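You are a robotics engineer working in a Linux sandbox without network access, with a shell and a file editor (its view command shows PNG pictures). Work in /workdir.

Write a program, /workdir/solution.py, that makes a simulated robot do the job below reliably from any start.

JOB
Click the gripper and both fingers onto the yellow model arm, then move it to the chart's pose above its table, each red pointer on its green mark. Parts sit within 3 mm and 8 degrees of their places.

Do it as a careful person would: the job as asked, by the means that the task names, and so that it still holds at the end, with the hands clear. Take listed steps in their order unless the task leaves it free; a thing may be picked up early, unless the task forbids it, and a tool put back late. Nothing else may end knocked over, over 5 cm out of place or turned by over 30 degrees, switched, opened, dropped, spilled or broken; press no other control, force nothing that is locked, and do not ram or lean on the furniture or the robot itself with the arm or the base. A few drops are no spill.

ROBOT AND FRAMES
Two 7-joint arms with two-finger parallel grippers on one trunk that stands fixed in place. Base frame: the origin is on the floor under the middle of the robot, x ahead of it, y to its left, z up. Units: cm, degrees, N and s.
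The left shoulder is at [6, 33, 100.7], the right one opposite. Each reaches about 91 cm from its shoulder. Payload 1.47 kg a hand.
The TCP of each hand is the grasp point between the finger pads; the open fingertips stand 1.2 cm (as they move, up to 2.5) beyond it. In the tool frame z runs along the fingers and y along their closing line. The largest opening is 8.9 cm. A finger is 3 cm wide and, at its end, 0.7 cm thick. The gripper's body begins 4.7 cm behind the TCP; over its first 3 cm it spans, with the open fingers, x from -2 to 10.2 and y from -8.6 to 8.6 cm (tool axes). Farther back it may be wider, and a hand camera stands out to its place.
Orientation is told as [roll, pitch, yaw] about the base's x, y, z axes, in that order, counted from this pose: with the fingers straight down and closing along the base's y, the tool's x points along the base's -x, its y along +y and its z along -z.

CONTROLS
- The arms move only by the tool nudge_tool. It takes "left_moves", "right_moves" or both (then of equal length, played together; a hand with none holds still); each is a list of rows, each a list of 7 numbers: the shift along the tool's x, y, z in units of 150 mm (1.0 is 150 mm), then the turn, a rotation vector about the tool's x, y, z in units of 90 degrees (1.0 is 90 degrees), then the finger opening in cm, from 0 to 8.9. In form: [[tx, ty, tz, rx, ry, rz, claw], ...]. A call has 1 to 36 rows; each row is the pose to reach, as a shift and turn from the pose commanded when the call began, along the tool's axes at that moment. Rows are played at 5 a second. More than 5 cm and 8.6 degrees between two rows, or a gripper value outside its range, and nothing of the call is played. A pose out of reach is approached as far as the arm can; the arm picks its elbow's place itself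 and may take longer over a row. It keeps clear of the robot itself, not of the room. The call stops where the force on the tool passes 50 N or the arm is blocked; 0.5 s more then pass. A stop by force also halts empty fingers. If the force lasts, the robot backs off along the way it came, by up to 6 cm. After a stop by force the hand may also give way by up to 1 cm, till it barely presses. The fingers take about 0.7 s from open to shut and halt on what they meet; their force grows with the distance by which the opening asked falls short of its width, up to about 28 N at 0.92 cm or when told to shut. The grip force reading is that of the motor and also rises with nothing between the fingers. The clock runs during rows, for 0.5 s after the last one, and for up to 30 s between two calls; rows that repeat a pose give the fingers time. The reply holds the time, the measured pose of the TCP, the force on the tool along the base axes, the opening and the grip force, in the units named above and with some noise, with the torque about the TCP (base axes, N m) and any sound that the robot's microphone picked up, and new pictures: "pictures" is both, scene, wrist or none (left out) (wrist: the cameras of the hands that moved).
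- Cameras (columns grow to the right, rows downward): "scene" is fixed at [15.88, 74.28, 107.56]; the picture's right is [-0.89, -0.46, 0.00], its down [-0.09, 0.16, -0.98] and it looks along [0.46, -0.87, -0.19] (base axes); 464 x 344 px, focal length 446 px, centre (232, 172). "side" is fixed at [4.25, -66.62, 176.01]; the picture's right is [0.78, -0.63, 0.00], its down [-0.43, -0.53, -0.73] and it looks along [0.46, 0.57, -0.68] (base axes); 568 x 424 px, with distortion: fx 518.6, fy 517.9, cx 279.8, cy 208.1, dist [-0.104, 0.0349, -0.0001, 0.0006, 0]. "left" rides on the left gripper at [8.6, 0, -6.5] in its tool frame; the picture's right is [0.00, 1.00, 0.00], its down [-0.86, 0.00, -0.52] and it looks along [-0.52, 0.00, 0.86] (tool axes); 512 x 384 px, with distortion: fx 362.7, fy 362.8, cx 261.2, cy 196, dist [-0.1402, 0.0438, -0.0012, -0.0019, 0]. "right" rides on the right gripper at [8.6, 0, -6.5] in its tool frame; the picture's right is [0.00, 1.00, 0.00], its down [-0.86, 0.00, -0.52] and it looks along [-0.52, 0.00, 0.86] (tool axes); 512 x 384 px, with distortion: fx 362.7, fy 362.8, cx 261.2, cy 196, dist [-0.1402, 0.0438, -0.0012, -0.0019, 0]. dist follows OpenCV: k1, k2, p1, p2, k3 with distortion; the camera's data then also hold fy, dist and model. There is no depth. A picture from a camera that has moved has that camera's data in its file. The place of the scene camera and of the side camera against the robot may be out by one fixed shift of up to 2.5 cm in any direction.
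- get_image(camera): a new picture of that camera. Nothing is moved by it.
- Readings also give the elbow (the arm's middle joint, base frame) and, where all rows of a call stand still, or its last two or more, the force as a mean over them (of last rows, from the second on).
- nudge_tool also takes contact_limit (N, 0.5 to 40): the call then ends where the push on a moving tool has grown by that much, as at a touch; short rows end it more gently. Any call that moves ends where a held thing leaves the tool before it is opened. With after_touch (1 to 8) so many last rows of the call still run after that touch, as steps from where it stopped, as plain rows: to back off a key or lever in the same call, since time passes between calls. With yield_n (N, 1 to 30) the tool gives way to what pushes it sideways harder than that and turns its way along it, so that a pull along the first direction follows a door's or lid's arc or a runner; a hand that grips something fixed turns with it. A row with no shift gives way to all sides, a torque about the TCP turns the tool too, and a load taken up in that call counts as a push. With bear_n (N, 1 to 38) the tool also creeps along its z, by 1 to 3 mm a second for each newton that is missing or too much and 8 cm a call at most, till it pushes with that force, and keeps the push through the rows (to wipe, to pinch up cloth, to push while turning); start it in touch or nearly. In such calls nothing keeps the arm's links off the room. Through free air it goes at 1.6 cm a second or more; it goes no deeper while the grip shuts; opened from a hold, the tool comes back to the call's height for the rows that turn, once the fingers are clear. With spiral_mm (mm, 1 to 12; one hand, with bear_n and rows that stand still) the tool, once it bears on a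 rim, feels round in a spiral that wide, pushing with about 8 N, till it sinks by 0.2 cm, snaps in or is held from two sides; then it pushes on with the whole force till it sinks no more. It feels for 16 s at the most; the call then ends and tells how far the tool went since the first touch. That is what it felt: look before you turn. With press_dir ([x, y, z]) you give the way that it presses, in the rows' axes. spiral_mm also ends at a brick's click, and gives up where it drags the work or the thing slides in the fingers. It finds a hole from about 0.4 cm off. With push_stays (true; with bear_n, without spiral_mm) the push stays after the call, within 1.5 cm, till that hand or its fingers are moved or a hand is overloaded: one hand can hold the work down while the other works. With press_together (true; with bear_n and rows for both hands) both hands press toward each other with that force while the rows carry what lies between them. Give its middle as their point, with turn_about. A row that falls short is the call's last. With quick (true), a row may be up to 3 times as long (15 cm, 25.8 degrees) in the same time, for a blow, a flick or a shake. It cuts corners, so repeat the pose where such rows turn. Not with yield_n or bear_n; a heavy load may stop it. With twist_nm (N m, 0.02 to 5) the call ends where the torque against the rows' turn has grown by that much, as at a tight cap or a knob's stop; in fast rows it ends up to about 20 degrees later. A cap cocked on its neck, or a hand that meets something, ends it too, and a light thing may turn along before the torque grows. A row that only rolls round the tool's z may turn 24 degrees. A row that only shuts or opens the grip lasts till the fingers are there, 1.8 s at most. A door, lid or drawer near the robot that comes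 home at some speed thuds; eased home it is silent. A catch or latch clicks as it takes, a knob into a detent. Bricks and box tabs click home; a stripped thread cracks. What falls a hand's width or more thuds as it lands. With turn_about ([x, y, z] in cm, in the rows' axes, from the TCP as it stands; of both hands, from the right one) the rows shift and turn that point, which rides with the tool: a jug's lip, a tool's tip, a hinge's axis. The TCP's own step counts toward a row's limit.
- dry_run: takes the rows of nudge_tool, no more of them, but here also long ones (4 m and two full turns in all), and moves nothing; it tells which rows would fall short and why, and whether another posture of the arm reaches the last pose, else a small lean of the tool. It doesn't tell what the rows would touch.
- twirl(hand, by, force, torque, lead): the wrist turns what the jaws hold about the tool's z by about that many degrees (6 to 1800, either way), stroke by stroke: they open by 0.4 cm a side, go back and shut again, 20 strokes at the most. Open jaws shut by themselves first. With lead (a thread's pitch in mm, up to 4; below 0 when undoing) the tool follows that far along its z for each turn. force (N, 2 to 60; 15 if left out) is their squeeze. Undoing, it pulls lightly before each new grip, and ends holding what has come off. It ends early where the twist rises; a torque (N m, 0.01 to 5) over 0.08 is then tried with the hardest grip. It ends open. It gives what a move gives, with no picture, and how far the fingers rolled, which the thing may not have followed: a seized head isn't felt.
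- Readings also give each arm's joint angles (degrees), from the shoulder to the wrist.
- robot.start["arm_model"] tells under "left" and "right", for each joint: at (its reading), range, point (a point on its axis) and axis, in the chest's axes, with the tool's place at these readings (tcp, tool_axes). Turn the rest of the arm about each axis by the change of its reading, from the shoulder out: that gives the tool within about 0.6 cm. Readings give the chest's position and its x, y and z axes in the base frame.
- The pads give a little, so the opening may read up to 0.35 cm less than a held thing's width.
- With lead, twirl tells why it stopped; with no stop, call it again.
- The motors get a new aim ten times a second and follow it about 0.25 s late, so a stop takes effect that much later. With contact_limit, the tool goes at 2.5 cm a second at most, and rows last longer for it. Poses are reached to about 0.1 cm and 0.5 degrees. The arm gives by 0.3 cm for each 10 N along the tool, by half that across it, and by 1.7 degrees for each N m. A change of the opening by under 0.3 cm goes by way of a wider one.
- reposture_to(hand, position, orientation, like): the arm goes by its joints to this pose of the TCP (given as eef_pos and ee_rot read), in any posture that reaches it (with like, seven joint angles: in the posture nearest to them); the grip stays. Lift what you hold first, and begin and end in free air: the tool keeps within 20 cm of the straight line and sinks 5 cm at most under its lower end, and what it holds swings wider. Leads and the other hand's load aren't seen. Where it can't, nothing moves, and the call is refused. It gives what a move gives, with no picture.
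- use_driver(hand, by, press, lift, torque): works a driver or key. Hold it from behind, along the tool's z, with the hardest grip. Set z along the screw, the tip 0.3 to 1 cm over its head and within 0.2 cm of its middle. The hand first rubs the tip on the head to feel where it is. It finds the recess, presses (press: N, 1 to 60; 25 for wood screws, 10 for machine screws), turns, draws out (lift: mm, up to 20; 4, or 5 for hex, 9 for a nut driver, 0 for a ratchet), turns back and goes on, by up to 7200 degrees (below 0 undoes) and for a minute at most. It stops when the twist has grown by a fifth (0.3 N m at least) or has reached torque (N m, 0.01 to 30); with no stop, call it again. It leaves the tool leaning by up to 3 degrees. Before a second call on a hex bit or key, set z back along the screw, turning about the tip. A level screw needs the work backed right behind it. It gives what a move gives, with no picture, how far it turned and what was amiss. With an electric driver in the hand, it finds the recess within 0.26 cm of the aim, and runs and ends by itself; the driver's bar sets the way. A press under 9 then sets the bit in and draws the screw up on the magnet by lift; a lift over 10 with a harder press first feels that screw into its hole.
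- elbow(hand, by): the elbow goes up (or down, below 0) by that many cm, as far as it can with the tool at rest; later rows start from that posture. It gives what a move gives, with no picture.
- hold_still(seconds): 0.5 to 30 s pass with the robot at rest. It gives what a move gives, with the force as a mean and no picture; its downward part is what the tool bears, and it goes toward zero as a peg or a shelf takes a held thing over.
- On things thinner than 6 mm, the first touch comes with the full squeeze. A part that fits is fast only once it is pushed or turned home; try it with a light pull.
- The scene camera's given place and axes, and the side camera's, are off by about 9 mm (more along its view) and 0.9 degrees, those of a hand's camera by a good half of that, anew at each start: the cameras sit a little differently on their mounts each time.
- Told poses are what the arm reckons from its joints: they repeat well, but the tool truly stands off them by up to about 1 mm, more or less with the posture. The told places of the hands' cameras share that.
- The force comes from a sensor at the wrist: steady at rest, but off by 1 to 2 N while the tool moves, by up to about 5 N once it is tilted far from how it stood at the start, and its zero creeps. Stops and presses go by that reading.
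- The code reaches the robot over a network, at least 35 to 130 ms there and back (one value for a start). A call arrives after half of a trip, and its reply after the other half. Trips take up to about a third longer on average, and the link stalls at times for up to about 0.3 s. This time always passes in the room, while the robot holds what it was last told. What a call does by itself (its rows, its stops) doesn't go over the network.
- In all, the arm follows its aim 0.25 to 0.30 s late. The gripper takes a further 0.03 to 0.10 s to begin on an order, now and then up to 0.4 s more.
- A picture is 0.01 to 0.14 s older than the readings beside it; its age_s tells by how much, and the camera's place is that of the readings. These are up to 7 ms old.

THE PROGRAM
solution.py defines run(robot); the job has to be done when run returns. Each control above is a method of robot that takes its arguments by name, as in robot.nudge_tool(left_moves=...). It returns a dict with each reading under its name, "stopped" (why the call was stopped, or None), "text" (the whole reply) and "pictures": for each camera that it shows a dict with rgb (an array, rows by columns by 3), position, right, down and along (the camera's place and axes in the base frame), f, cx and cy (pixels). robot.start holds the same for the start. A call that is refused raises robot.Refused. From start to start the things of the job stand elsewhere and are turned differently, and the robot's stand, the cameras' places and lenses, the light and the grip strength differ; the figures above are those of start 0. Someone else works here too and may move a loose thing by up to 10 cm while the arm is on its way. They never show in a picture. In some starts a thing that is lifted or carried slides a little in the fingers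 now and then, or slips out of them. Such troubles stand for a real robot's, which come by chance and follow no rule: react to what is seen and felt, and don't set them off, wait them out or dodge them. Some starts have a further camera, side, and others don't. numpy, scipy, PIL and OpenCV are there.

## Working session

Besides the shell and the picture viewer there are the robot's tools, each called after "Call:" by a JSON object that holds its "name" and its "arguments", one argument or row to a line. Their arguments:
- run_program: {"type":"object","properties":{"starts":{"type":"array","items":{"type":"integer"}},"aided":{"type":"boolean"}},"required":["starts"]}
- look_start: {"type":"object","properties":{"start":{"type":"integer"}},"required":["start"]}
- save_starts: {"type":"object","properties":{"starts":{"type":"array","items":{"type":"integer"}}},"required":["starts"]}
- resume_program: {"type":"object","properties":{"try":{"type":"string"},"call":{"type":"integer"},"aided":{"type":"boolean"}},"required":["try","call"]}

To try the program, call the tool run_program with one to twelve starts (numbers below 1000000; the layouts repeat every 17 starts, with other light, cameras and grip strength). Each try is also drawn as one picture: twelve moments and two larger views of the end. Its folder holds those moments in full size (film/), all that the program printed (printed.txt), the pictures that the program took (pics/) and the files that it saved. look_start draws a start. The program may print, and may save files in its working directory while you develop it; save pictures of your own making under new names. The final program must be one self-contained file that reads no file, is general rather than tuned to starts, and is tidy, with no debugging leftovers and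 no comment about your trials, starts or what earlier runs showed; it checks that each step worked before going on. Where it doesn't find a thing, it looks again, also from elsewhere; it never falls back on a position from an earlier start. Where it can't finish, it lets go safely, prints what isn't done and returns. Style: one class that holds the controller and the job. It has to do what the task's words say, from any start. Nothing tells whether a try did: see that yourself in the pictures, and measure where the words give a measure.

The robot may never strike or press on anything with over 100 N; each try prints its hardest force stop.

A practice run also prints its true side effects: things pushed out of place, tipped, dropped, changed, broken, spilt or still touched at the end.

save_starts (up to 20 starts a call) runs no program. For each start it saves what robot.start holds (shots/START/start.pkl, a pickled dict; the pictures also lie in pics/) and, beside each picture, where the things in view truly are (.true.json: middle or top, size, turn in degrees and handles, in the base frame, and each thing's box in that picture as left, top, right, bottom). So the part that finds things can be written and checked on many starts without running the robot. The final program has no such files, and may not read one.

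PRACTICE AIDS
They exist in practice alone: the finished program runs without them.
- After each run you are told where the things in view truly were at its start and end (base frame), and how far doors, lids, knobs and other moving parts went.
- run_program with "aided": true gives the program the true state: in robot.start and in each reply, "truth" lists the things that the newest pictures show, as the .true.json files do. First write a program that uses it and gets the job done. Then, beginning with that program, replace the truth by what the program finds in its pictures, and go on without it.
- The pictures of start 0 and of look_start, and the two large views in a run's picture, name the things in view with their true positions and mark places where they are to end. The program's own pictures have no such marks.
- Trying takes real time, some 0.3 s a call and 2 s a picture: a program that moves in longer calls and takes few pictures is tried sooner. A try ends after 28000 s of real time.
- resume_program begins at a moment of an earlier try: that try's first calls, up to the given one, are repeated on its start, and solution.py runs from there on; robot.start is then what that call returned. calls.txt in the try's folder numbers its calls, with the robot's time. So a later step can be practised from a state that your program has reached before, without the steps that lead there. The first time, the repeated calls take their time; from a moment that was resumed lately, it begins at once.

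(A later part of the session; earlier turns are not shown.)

View /workdir/tmp/sheet_scene0.png

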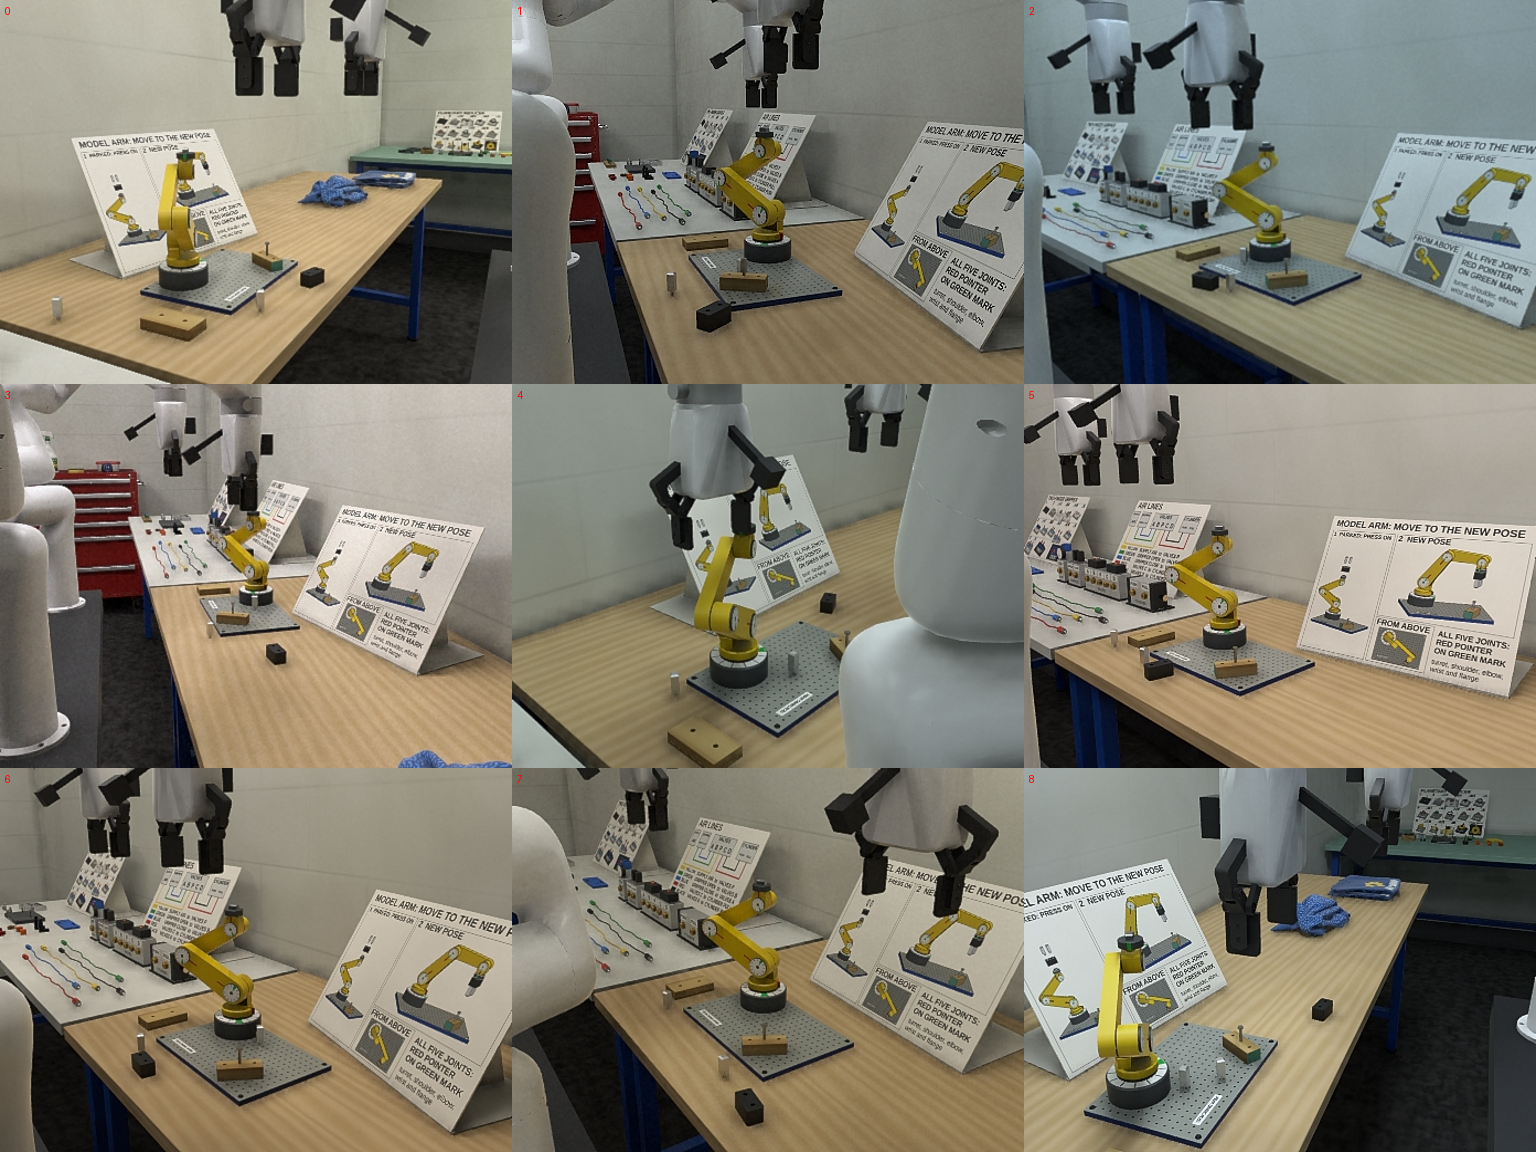

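View /workdir/tmp/sheet_scene1.png

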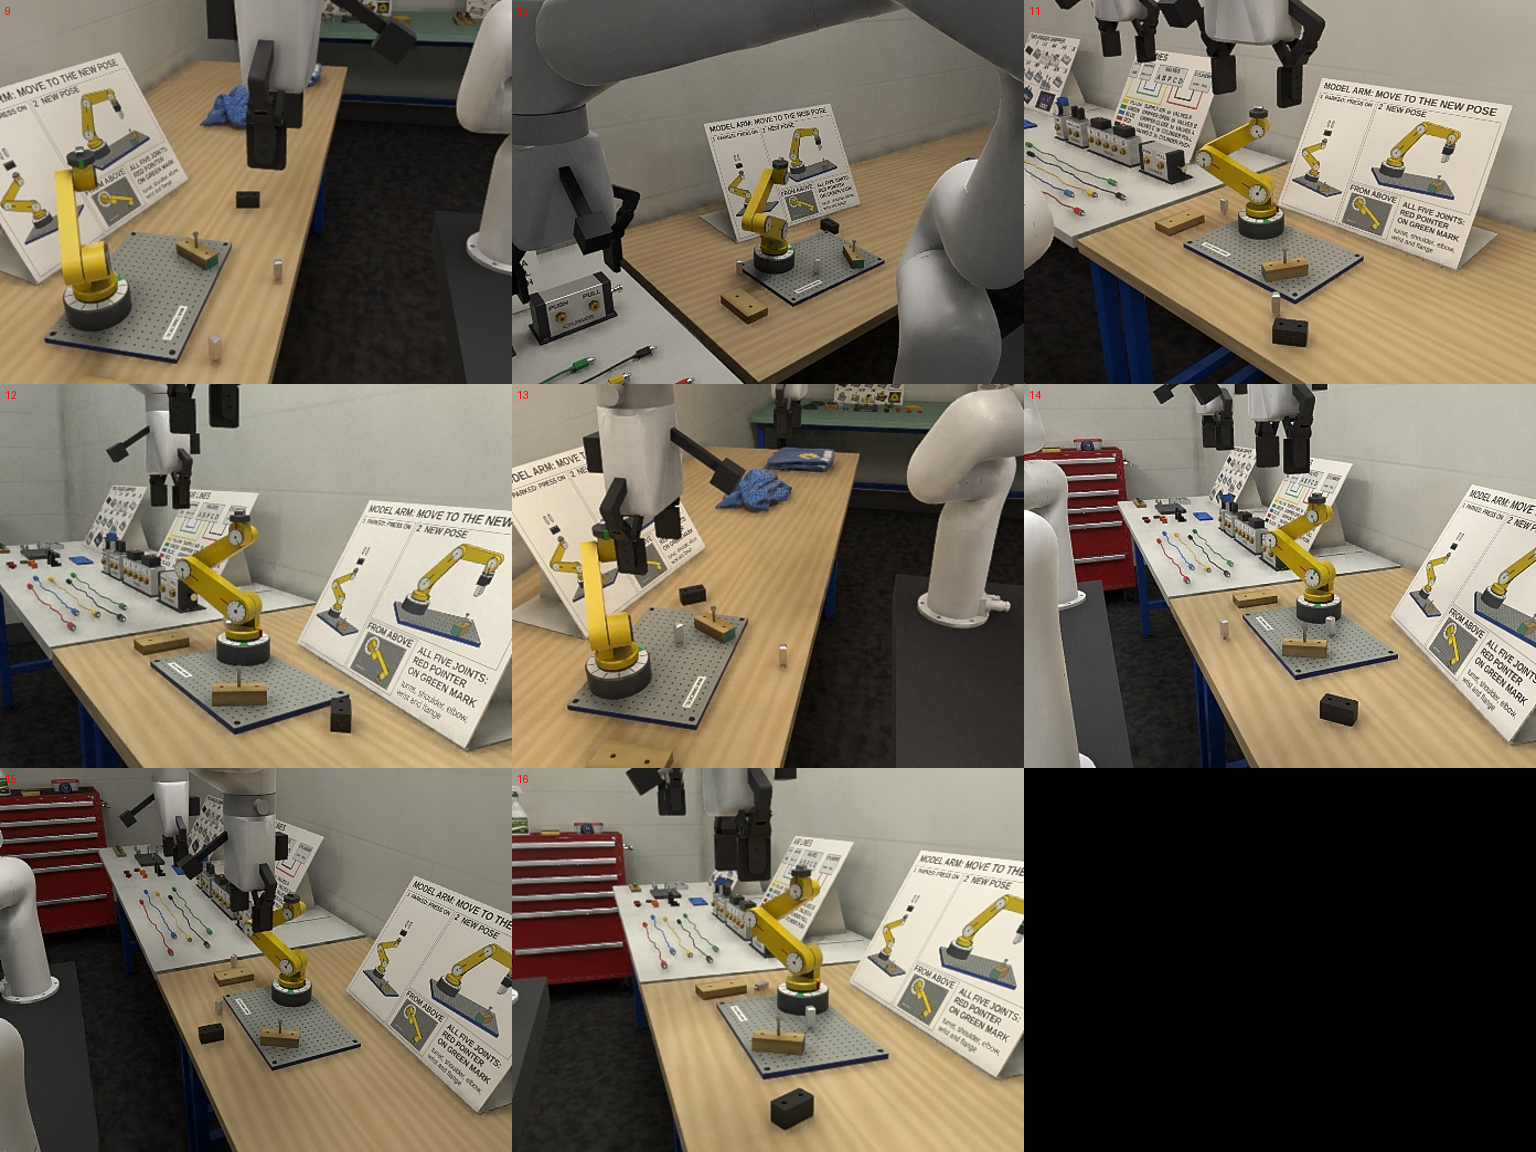

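View /workdir/tmp/sheet_right0.png

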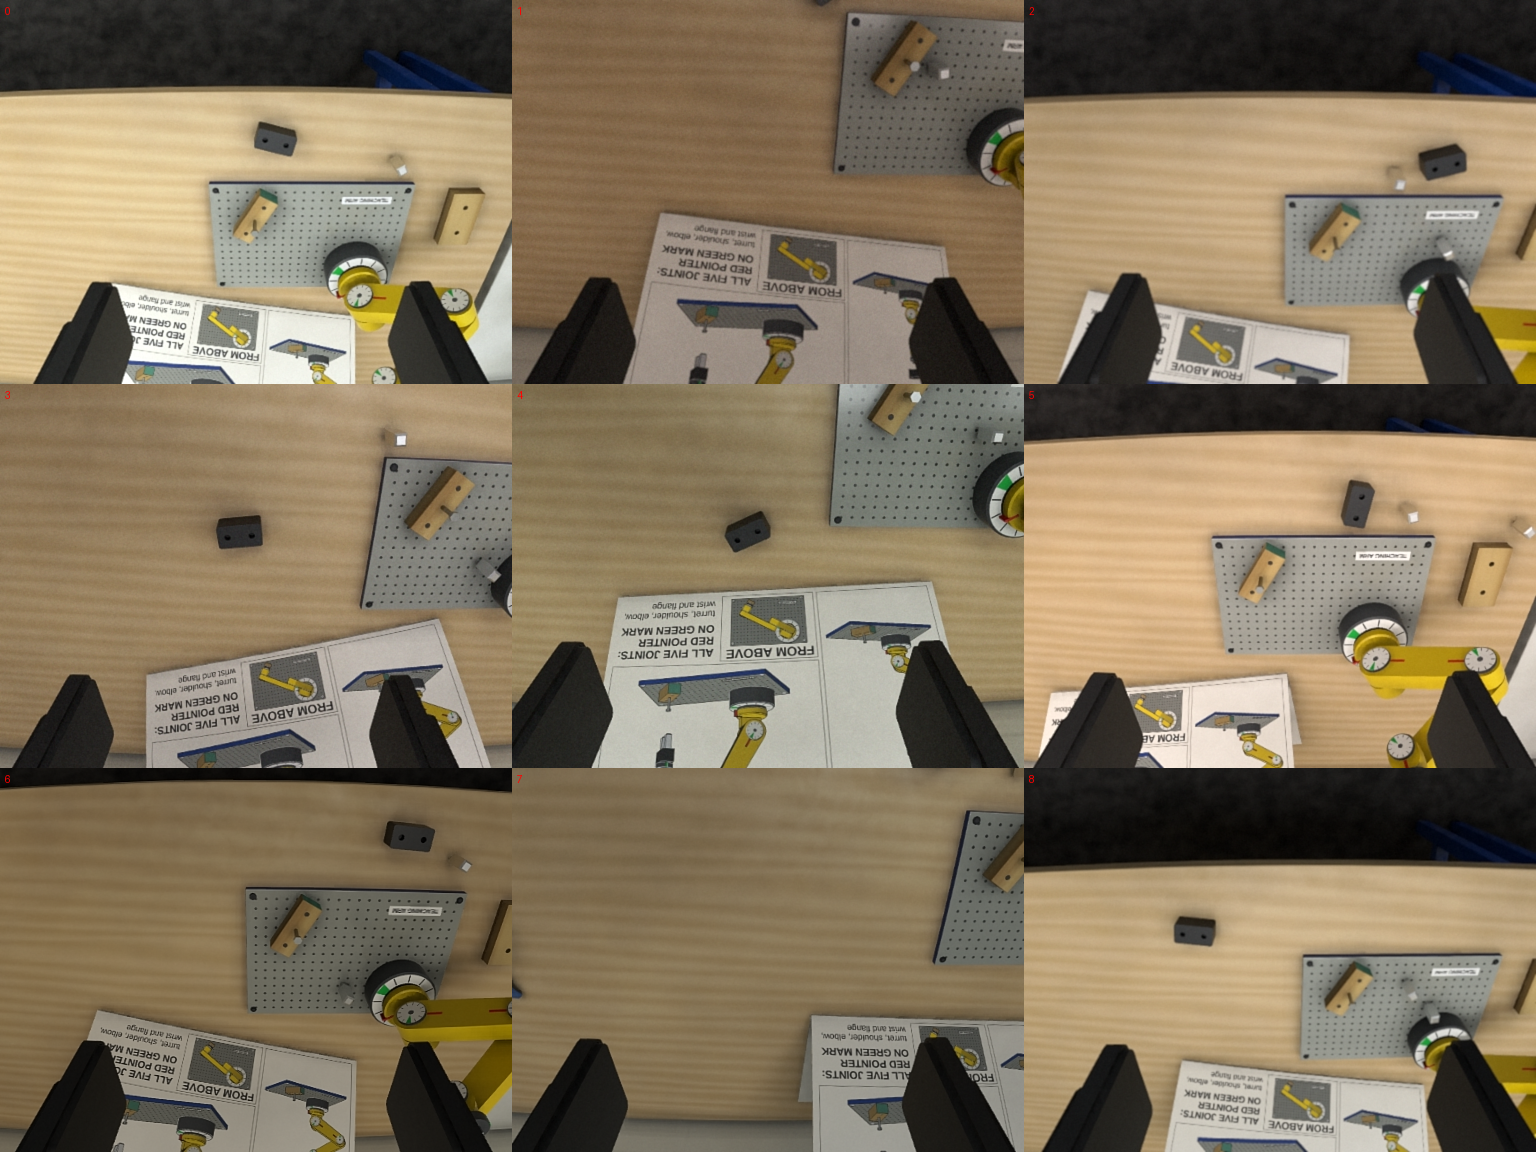

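View /workdir/tmp/sheet_left1.png

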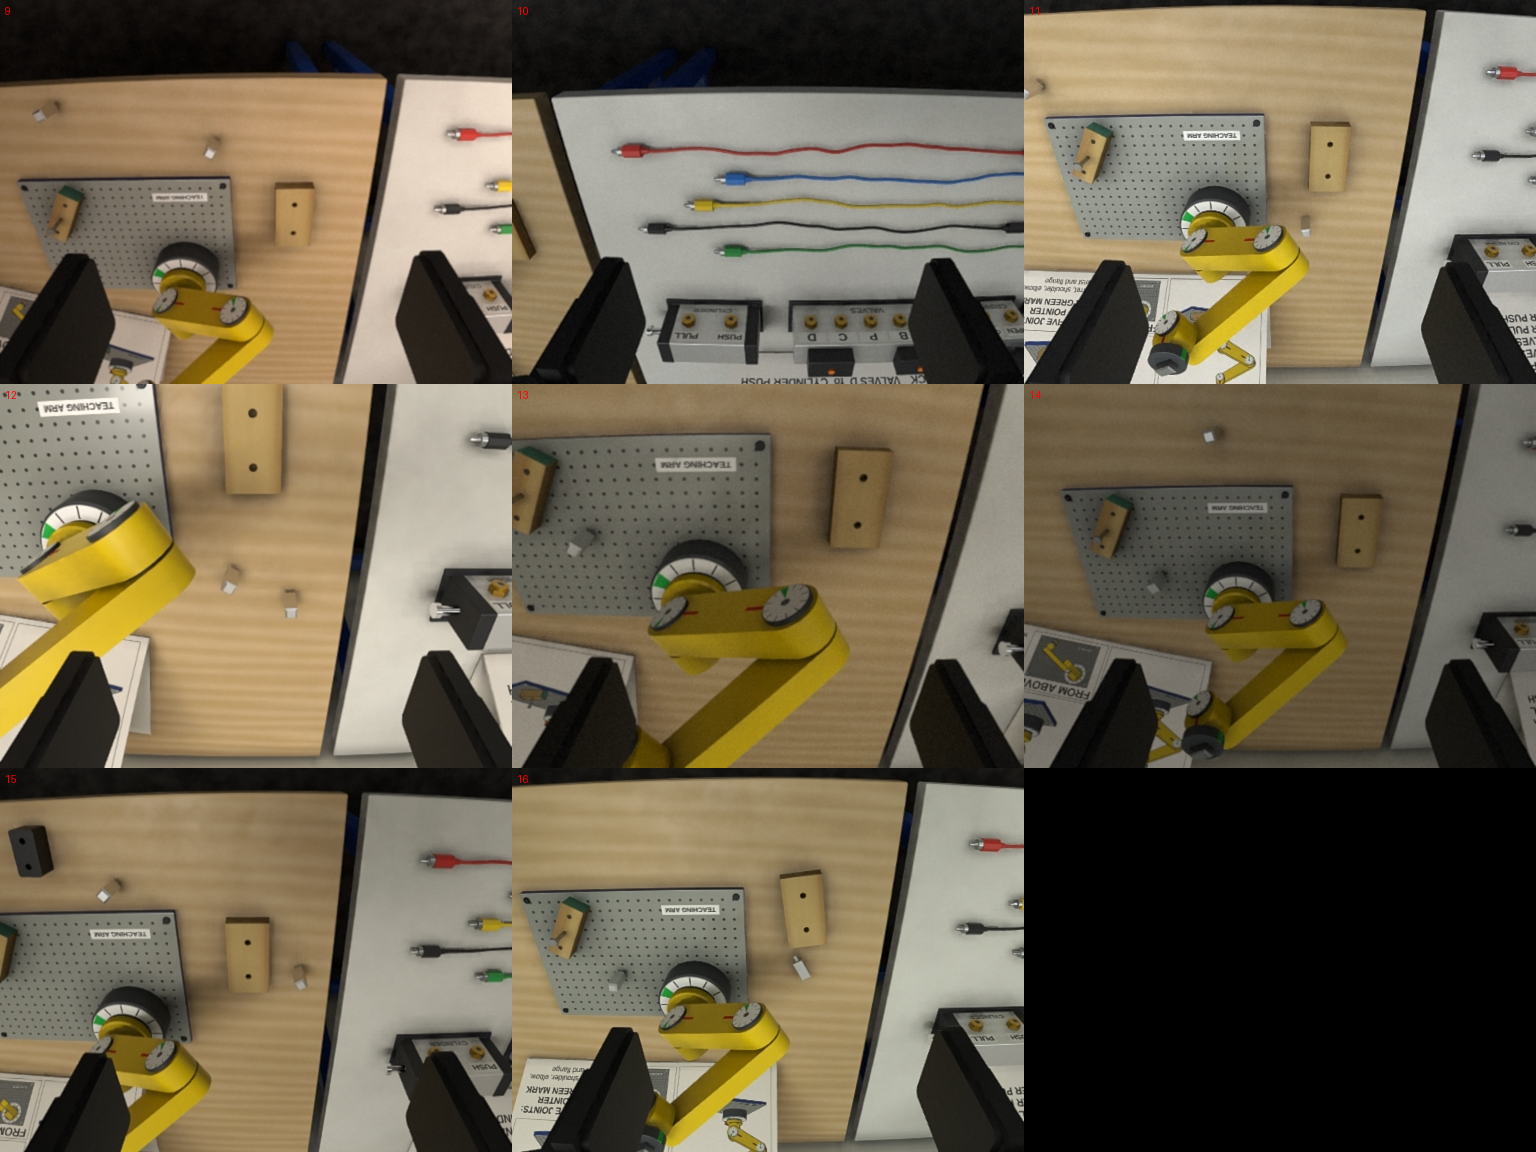

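```bash
mkdir -p /workdir/dev && cd /workdir/dev && cat > lib0.py <<'E'
import numpy as np, pickle, json
from scipy.spatial.transform import Rotation as Rot, Slerp
R0=np.diag([-1.,1.,-1.])
CAM_P=np.array([8.6,0,-6.5])
CAM_R=np.array([[0,1,0],[-0.856,0,-0.517],[-0.517,0,0.856]]).T
def unit(v): v=np.array(v,float); return v/np.linalg.norm(v)
def rpy(r,p,y): return Rot.from_euler('xyz',[r,p,y],degrees=True).as_matrix()@R0
def torpy(R): return Rot.from_matrix(R@R0).as_euler('xyz',degrees=True)
def rot(ax,deg): return Rot.from_rotvec(unit(ax)*np.radians(deg)).as_matrix()
class X:
    def __init__(s,robot):
        s.r=robot; s.last=robot.start; s.log=[]; s.n=0
        s.claw={h:min(8.9,robot.start[h+'_width']) for h in('left','right')}
        s.truth={}
        s.note(robot.start)
    def note(s,rep):
        if 'left_eef_pos' in rep: s.last=rep
        for t in rep.get('truth',[]) or []:
            s.truth.setdefault(t['name'],[])
        return rep
    def pose(s,h): return np.array(s.last[h+'_eef_pos']),rpy(*s.last[h+'_ee_rot'])
    def rows(s,h,ways,step=4.,turn=7.5):
        p,R=s.pose(h); out=[]
        for q,Q in ways:
            q=np.array(q,float); rv=Rot.from_matrix(R.T@Q).as_rotvec()
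            n=int(max(1,np.ceil(np.linalg.norm(q-p)/step),np.ceil(np.degrees(np.linalg.norm(rv))/turn)))
            for i in range(1,n+1): out.append((p+(q-p)*i/n,R@Rot.from_rotvec(rv*i/n).as_matrix()))
            p,R=q,Q
        return out
    def rel(s,h,poses,claw):
        p,R=s.pose(h)
        return [[*map(float,R.T@(q-p)/15),*map(float,Rot.from_matrix(R.T@Q).as_rotvec()/(np.pi/2)),float(claw)] for q,Q in poses]
    def go(s,h,*ways,claw=None,step=4.,turn=7.5,hold=0,**kw):
        if claw is not None: s.claw[h]=claw
        ps=s.rows(h,ways,step,turn); ps+=[ps[-1]]*hold
        while ps:
            n=min(len(ps),20 if turn>5 else 36)
            rep=s.note(s.r.nudge_tool(**{h+'_moves':s.rel(h,ps[:n],s.claw[h])},**kw)); ps=ps[n:]
            if rep['stopped']: print('STOP',rep['stopped']); break
        p,R=s.pose(h); e=np.linalg.norm(p-ways[-1][0]); a=np.degrees(Rot.from_matrix(R.T@ways[-1][1]).magnitude())
        print(h,'at',p,s.last[h+'_ee_rot'],'err %.2f %.1f'%(e,a),'F',s.last[h+'_contact_force'],'w',s.last[h+'_width'],'q',s.last[h+'_joint angles'])
        return rep
    def campose(s,target,along,dist,right):
        a=unit(along); r=np.array(right,float); r=unit(r-a*(r@a)); C=np.column_stack([r,np.cross(a,r),a])
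        U,_,V=np.linalg.svd(C@CAM_R.T); R=U@V
        return np.array(target)-a*dist-R@CAM_P,R
    def snap(s,cam,tag):
        rep=s.r.get_image(camera=cam)
        d={k:v for k,v in rep.items()}
        d['last']={k:v for k,v in s.last.items() if k not in('pictures',)}
        pickle.dump(d,open('v%02d_%s.pkl'%(s.n,tag),'wb'))
        from PIL import Image
        Image.fromarray(rep['pictures'][cam]['rgb']).save('v%02d_%s.png'%(s.n,tag)); s.n+=1
        return rep
E
cat > e1.py <<'E'
def run(robot):
    x=X(robot)
    P=np.array([61.4,10.2,0]); A=unit([0.866,0.5,0])
    print(robot.start['truth'])
    L='left';Rr='right'
    x.go(Rr,([38,-35,112],rpy(0,0,0)))
    x.go(L,([41,20,115],rpy(0,0,0)))
    fl=P-A+[0,0,99]
    x.go(L,x.campose(fl,[0.3,0,-1],16,[0,1,0])); r=x.snap(L,'flange'); print(r.keys(), r['text'])
    x.go(L,x.campose(fl,[0.6,0.35,-0.6],14,[-0.5,0.87,0])); x.snap(L,'flange2')
    x.go(L,x.campose(P+[-2,4,90],[0.87,0.5,-0.7],28,[-0.5,0.87,0])); x.snap(L,'dials')
    x.go(L,([40,25,112],rpy(0,0,0)))
    x.go(L,([45,30,95],rpy(0,20,0)),x.campose([57.9,24.2,74.6],[0.3,0,-1],15,[0,1,0])); x.snap(L,'lying')
    x.go(L,([40,30,110],rpy(0,0,0)))
    x.go(Rr,x.campose([47.8,-20.4,76],[0.5,0,-1],15,[0,1,0])); x.snap(Rr,'gripper')
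    x.go(Rr,([45,-20,105],rpy(0,0,0)),x.campose([80,-15,87],[0.85,0,-0.6],33,[0,1,0])); x.snap(Rr,'chart')
    x.go(Rr,([45,-15,100],rpy(0,0,45)),x.campose([58.6,0.2,76.5],[0.3,0.7,-0.7],15,[-0.9,0.4,0])); x.snap(Rr,'standing')
    x.go(Rr,x.campose(P+[0,0,84],[0.3,0.8,-0.6],25,[-0.9,0.4,0])); x.snap(Rr,'turret')
    d=robot.dry_run(right_moves=[[0,0,0,0,0,1.0,8],[0,0,0,0,0,-1.0,8],[0,0,0,0,0,-2.0,8]]); print(d)
E
cat lib0.py e1.py > ../solution.py
```

```text
(no output)
```

Call:
{"name": "run_program", "arguments": {
  "starts": [16],
  "aided": true
}}

```text
start 16: the program ran to its end; ended at 27 s after 21 calls; force stops 1, the hardest at 50 N; side effects: none; picture: runs/003_start16/film.png
truly, at the start (base frame, cm): model gripper middle [47.8, -20.4, 75.2], turned 22.0 degrees; model finger middle [58.6, 0.2, 76.9], turned -96.0 degrees; model finger middle [57.9, 24.2, 74.6], turned -61.0 degrees; model arm flange middle [60.5, 9.7, 98.5], turned to 0.0 degrees (shut -30.0, open 150.0); model forearm middle [59.1, 15.6, 92.2], turned to 120.0 degrees (shut 0.0, open 120.0); model arm wrist middle [60.5, 9.7, 96.2], turned to -60.0 degrees (shut -90.0, open 120.0); model arm boom middle [58.1, 13.9, 86.3], turned to -60.0 degrees (shut -60.0, open 60.0); parts block middle [49.8, 24.2, 74.9], turned -82.0 degrees; model arm turret middle [61.8, 10.4, 81.9], turned to 30.0 degrees (shut -120.0, open 120.0); red hose plug middle [41.4, 45.3, 74.7], turned -7.0 degrees; black hose plug middle [52.2, 46.3, 74.7], turned -7.0 degrees
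truly, at the end (base frame, cm): model gripper middle [47.8, -20.4, 75.2], turned 22.0 degrees; model finger middle [58.6, 0.2, 76.9], turned -96.0 degrees; model finger middle [57.9, 24.2, 74.6], turned -61.0 degrees; model arm turret middle [61.8, 10.4, 81.9], turned to 29.3 degrees (shut -120.0, open 120.0); model arm boom middle [58.2, 13.9, 86.3], turned to -60.0 degrees (shut -60.0, open 60.0); model arm wrist middle [60.5, 9.7, 96.2], turned to -60.0 degrees (shut -90.0, open 120.0); model forearm middle [59.2, 15.6, 92.2], turned to 120.0 degrees (shut 0.0, open 120.0); model arm flange middle [60.5, 9.7, 98.5], turned to -0.0 degrees (shut -30.0, open 150.0); model arm chart middle [85.8, 0.2, 87.3], turned -90.0 degrees; parts block middle [49.8, 24.2, 74.9], turned -82.0 degrees; red hose plug middle [41.4, 45.3, 74.7], turned -7.0 degrees; black hose plug middle [52.2, 46.3, 74.7], turned -7.0 degrees; yellow hose plug middle [48.6, 52.8, 74.7], turned -7.0 degrees; blue hose plug middle [45.0, 56.8, 74.7], turned -7.0 degrees
truly, parts that move: model arm flange turns from -30 (shut) to 150 (open) degrees: 0 at the start, 0 to 0 on the way, -0 at the end; model forearm turns from 0 (shut) to 120 (open) degrees: 120 at the start, 120 to 120 on the way, 120 at the end; model arm wrist turns from -90 (shut) to 120 (open) degrees: -60 at the start, -60 to -60 on the way, -60 at the end; model arm boom turns from -60 (shut) to 60 (open) degrees: -60 at the start, -60 to -60 on the way, -60 at the end; model arm turret turns from -120 (shut) to 120 (open) degrees: 30 at the start, 29.3 to 30 on the way, 29.3 at the end
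3]
{'stopped': None, 'text': 'right hand would fall short: row 2, 3 (row 2: joint 7 at its end (1 is at the shoulder); short by 0.0 cm and 90.0 degrees; another posture of the arm reaches the last pose)', 'right hand would fall short': 'row 2, 3 (row 2: joint 7 at its end (1 is at the shoulder); short by 0.0 cm and 90.0 degrees; another posture of the arm reaches the last pose)', 'truth': [{'name': 'model gripper', 'centre': [47.8, -20.4, 75.2], 'size': [4.8, 2.6, 2.5], 'yaw': 22.0, 'tilt': 0, 'foot_top_z': [74.0, 76.5]}, {'name': 'model finger', 'centre': [58.6, 0.2, 76.9], 'size': [1.2, 1.2, 3.8], 'yaw': -96.0, 'tilt': 0, 'foot_top_z': [75.0, 78.8]}, {'name': 'model finger', 'centre': [57.9, 24.2, 74.6], 'size': [1.2, 1.2, 3.8], 'yaw': -61.0, 'tilt': 90, 'foot_top_z': [74.0, 75.2]}, {'name': 'model arm turret', 'centre': [61.8, 10.4, 81.9], 'moves': 'turns', 'axis': [0.0, 0.0, 1.0], 'pivot': [61.4, 10.2, 79.0], 'now': 29.3, 'shut_open': [-120.0, 120.0]}, {'name': 'model arm boom', 'centre': [58.2, 13.9, 86.3], 'moves': 'turns', 'axis': [0.87, 0.49, 0.0], 'pivot': [61.4, 10.2, 83.5], 'now': -60.0, 'shut_open': [-60.0, 60.0]}, {'name': 'model arm wrist', 'centre': [60.5, 9.7, 96.2], 'moves': 'turns', 'axis': [0.87, 0.49, 0.0], 'pivot': [61.4, 10.2, 95.5], 'now': -60.0, 'shut_open': [-90.0, 120.0]}, {'name': 'model forearm', 'centre': [59.2, 15.6, 92.2], 'moves': 'turns', 'axis': [0.87, 0.49, 0.0], 'pivot': [56.3, 19.3, 89.5], 'now': 120.0, 'shut_open': [0.0, 120.0]}, {'name': 'model arm flange', 'centre': [60.5, 9.7, 98.5], 'moves': 'turns', 'axis': [0.0, 0.0, 1.0], 'pivot': [60.5, 9.7, 98.9], 'now': -0.0, 'shut_open': [-30.0, 150.0]}, {'name': 'model arm chart', 'centre': [85.8, 0.2, 87.3], 'size': [42.0, 19.3, 26.5], 'yaw': -90.0, 'tilt': 0, 'foot_top_z': [74.0, 100.5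]}, {'name': 'parts block', 'centre': [49.8, 24.2, 74.9], 'size': [4.8, 9.0, 1.8], 'yaw': -82.0, 'tilt': 0, 'foot_top_z': [74.0, 75.8]}, {'name': 'red hose plug', 'centre': [41.4, 45.3, 74.7], 'size': [1.4, 1.4, 4.5], 'yaw': -7.0, 'tilt': 90, 'foot_top_z': [74.0, 75.4]}, {'name': 'black hose plug', 'centre': [52.2, 46.3, 74.7], 'size': [1.4, 1.4, 4.5], 'yaw': -7.0, 'tilt': 90, 'foot_top_z': [74.0, 75.4]}, {'name': 'yellow hose plug', 'centre': [48.6, 52.8, 74.7], 'size': [1.4, 1.4, 4.5], 'yaw': -7.0, 'tilt': 90, 'foot_top_z': [74.0, 75.4]}, {'name': 'blue hose plug', 'centre': [45.0, 56.8, 74.7], 'size': [1.4, 1.4, 4.5], 'yaw': -7.0, 'tilt': 90, 'foot_top_z': [74.0, 75.4]}], 'pictures': {}}
```

```bash
cd /workdir/runs/003_start16; ls . pics film; cut -c1-400 printed.txt; cat calls.txt | cut -c1-200
cat > /workdir/dev/sheet.py <<'E'
import sys
from PIL import Image, ImageDraw
def sheet(files,out,cols=3,scale=1.0):
    ims=[Image.open(f).convert('RGB') for f in files]
    W,H=int(512*scale),int(384*scale)
    S=Image.new('RGB',(W*cols,H*((len(ims)+cols-1)//cols)))
    for k,(f,im) in enumerate(zip(files,ims)):
        im=im.resize((W,H),Image.LANCZOS); ImageDraw.Draw(im).text((4,4),f.split('/')[-1],fill=(255,0,0))
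        S.paste(im,((k%cols)*W,(k//cols)*H))
    S.save(out)
if __name__=='__main__':
    sheet(sys.argv[4:],sys.argv[1],int(sys.argv[2]),float(sys.argv[3]))
E
python3 /workdir/dev/sheet.py /workdir/tmp/a.png 3 1 v*.png
```

```text
.:
calls.txt
film
film.png
pics
printed.txt
solution.py
v00_flange.pkl
v00_flange.png
v01_flange2.pkl
v01_flange2.png
v02_dials.pkl
v02_dials.png
v03_lying.pkl
v03_lying.png
v04_gripper.pkl
v04_gripper.png
v05_chart.pkl
v05_chart.png
v06_standing.pkl
v06_standing.png
v07_turret.pkl
v07_turret.png

film:
00_0s.png
01_0s.png
02_5s.png
03_5s.png
04_10s.png
05_10s.png
06_16s.png
07_16s.png
08_22s.png
09_22s.png
10_27s.png
11_27s.png

pics:
000_left.json
000_left.png
000_right.json
000_right.png
000_scene.json
000_scene.png
000_side.json
000_side.png
005_left.json
005_left.png
007_left.json
007_left.png
009_left.json
009_left.png
013_left.json
013_left.png
017_right.json
017_right.png
020_right.json
020_right.png
022_right.json
022_right.png
024_right.json
024_right.png
[{'name': 'model gripper', 'centre': [47.8, -20.4, 75.2], 'size': [4.8, 2.6, 2.5], 'yaw': 22.0, 'tilt': 0, 'foot_top_z': [74.0, 76.5]}, {'name': 'model finger', 'centre': [58.6, 0.2, 76.9], 'size': [1.2, 1.2, 3.8], 'yaw': -96.0, 'tilt': 0, 'foot_top_z': [75.0, 78.8]}, {'name': 'model finger', 'centre': [57.9, 24.2, 74.6], 'size': [1.2, 1.2, 3.8], 'yaw': -61.0, 'tilt': 90, 'foot_top_z': [74.0, 75.2
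right at [ 37.95 -35.   112.01] [0.1, -0.2, 0.1] err 0.05 0.2 F [-0.2, 0.3, -0.2] w 8.88 q [66.2, -47.8, -40.5, 117.1, -29.4, 101.0, -150.0]
left at [ 41.02  19.98 115.02] [0.0, 0.0, 0.0] err 0.03 0.0 F [-0.2, 0.4, 0.3] w 8.88 q [37.9, -18.7, -13.7, 105.0, -4.4, 93.1, -155.3]
left at [ 60.55  10.76 106.63] [0.2, 12.9, 0.0] err 2.46 1.5 F [-0.2, -0.2, 0.2] w 8.88 q [22.8, 50.3, -11.3, 24.0, 13.3, 118.4, -160.3]
dict_keys(['stopped', 'text', 'taken', 'truth', 'pictures']) taken
left at [ 60.13   9.49 104.71] [0.1, -17.5, 30.0] err 0.10 0.6 F [0.0, 0.0, 0.1] w 8.88 q [43.1, 14.8, -16.6, 89.5, -11.4, 67.2, -119.1]
left at [ 48.62   7.96 103.52] [-0.2, -24.7, 30.0] err 0.07 0.8 F [0.0, 0.0, -0.2] w 8.88 q [51.1, -4.5, -10.8, 115.2, -27.1, 63.0, -98.6]
left at [ 39.96  24.94 112.01] [-0.4, 0.2, -0.1] err 0.07 0.5 F [0.0, -0.1, -0.3] w 8.88 q [52.3, -28.3, -28.3, 114.6, -12.6, 90.7, -153.4]
STOP stopped in row 10 (left hand): the force on the tool passed its limit at 50 N (the readings are from after the stop); the commanded pose is now the measured one
left at [53.12 27.15 87.24] [0.3, 17.8, -0.2] err 10.26 3.4 F [-2.6, 0.9, 2.6] w 8.88 q [126.8, -58.1, -97.3, 100.6, -47.7, 91.8, -139.2]
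left at [ 40.    30.01 110.05] [0.2, 0.1, 0.3] err 0.05 0.4 F [-0.4, 0.4, 0.1] w 8.88 q [88.0, -54.3, -47.0, 116.4, -37.7, 103.8, -134.1]
right at [ 49.16 -20.36  82.21] [-0.2, 4.5, 0.0] err 0.06 0.2 F [-0.6, 0.2, -0.3] w 8.88 q [131.4, -28.9, -112.6, 125.9, -33.0, 52.0, -140.1]
right at [ 63.57 -15.13 103.61] [0.1, -23.3, 0.1] err 0.16 0.4 F [0.1, 0.4, 0.4] w 8.88 q [138.1, -19.9, -110.0, 102.0, -35.3, 53.1, -139.4]
right at [58.15 -0.58 82.74] [0.0, -16.4, 65.7] err 0.18 0.9 F [-0.2, 1.1, -0.1] w 8.88 q [150.0, -92.4, -83.1, 100.4, -92.3, 80.9, -175.5]
right at [58.19 -0.68 82.8 ] [0.0, -16.5, 65.4] err 13.17 8.0 F [0.2, 0.8, 0.2] w 8.88 q [149.8, -92.3, -83.1, 100.5, -92.4, 80.8, -175.3]
{'stopped': None, 'text': 'right hand would fall short: row 2, 3 (row 2: joint 7 at its end (1 is at the shoulder); short by 0.0 cm and 90.0 degrees; another posture of the arm reaches the last pose)', 'right hand would fall short': 'row 2, 3 (row 2: joint 7 at its end (1 is at the shoulder); short by 0.0 cm and 90.0 degrees; another posture of the arm reaches the last pose)', 'truth': [{'name': '
1 1.8 s nudge_tool
2 2.9 s nudge_tool
3 5.0 s nudge_tool
4 5.1 s get_image
5 7.1 s nudge_tool
6 7.2 s get_image
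7 8.5 s nudge_tool
8 8.6 s get_image
9 10.5 s nudge_tool
10 13.8 s nudge_tool
11 13.9 s get_image
12 16.0 s nudge_tool
13 18.6 s nudge_tool
14 18.8 s get_image
15 21.9 s nudge_tool
16 22.0 s get_image
17 25.6 s nudge_tool
18 25.7 s get_image
19 26.6 s nudge_tool
20 26.7 s get_image
21 26.8 s dry_run
```

View /workdir/tmp/a.png

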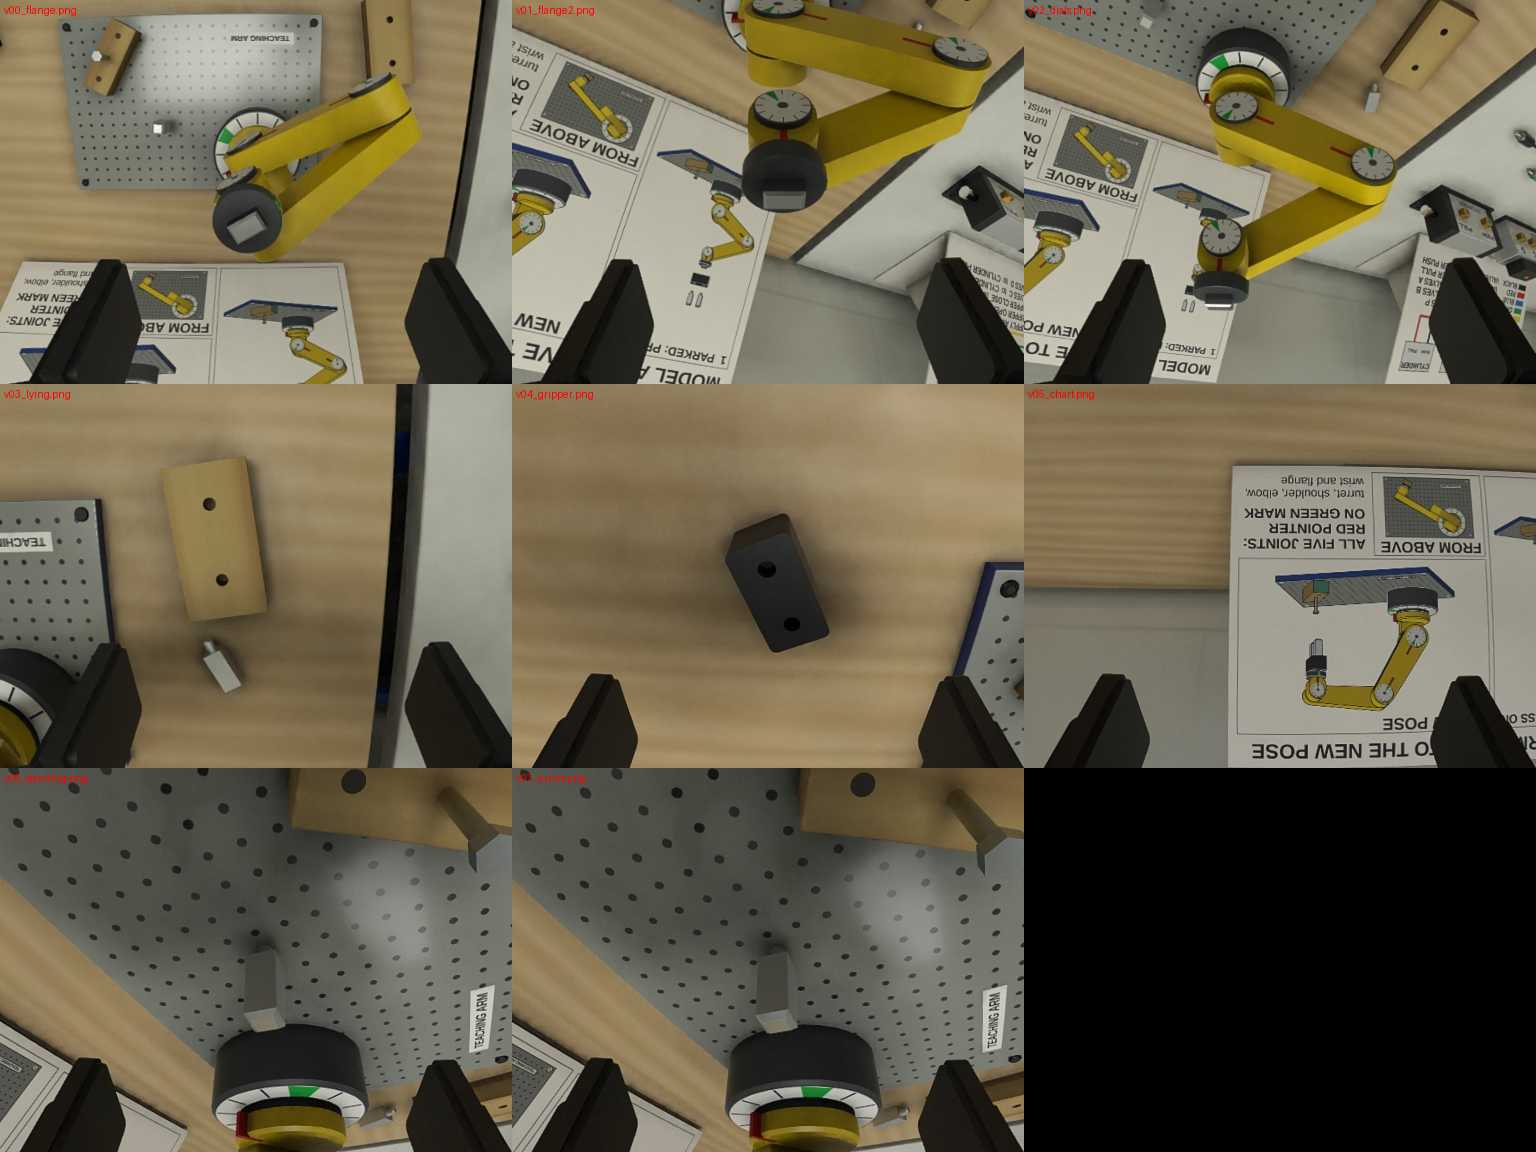

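```bash
cd /workdir/runs/003_start16; cat > /workdir/dev/crop.py <<'E'
import sys
from PIL import Image
# crop.py out  file,x0,y0,x1,y1,scale[,rot] ...
ims=[]
for a in sys.argv[2:]:
    p=a.split(','); x0,y0,x1,y1=map(int,p[1:5]); s=float(p[5])
    im=Image.open(p[0]).convert('RGB').crop((x0,y0,x1,y1)); im=im.resize((int(im.width*s),int(im.height*s)),Image.BICUBIC)
    if len(p)>6: im=im.rotate(int(p[6]),expand=True)
    ims.append(im)
W=1500; x=y=h=0; pos=[]
for im in ims:
    if x+im.width>W and x>0: x=0;y+=h;h=0
    pos.append((x,y)); x+=im.width+4; h=max(h,im.height+4)
S=Image.new('RGB',(max(p[0]+i.width for p,i in zip(pos,ims)),y+h))
for p,im in zip(pos,ims): S.paste(im,p)
S.save(sys.argv[1])
E
python3 /workdir/dev/crop.py /workdir/tmp/a.png v00_flange.png,200,160,300,270,5 v01_flange2.png,220,80,330,220,5 v03_lying.png,185,245,260,320,5 v05_chart.png,230,170,450,340,4,180 v02_dials.png,160,10,400,320,2.5
```

```text
(no output)
```

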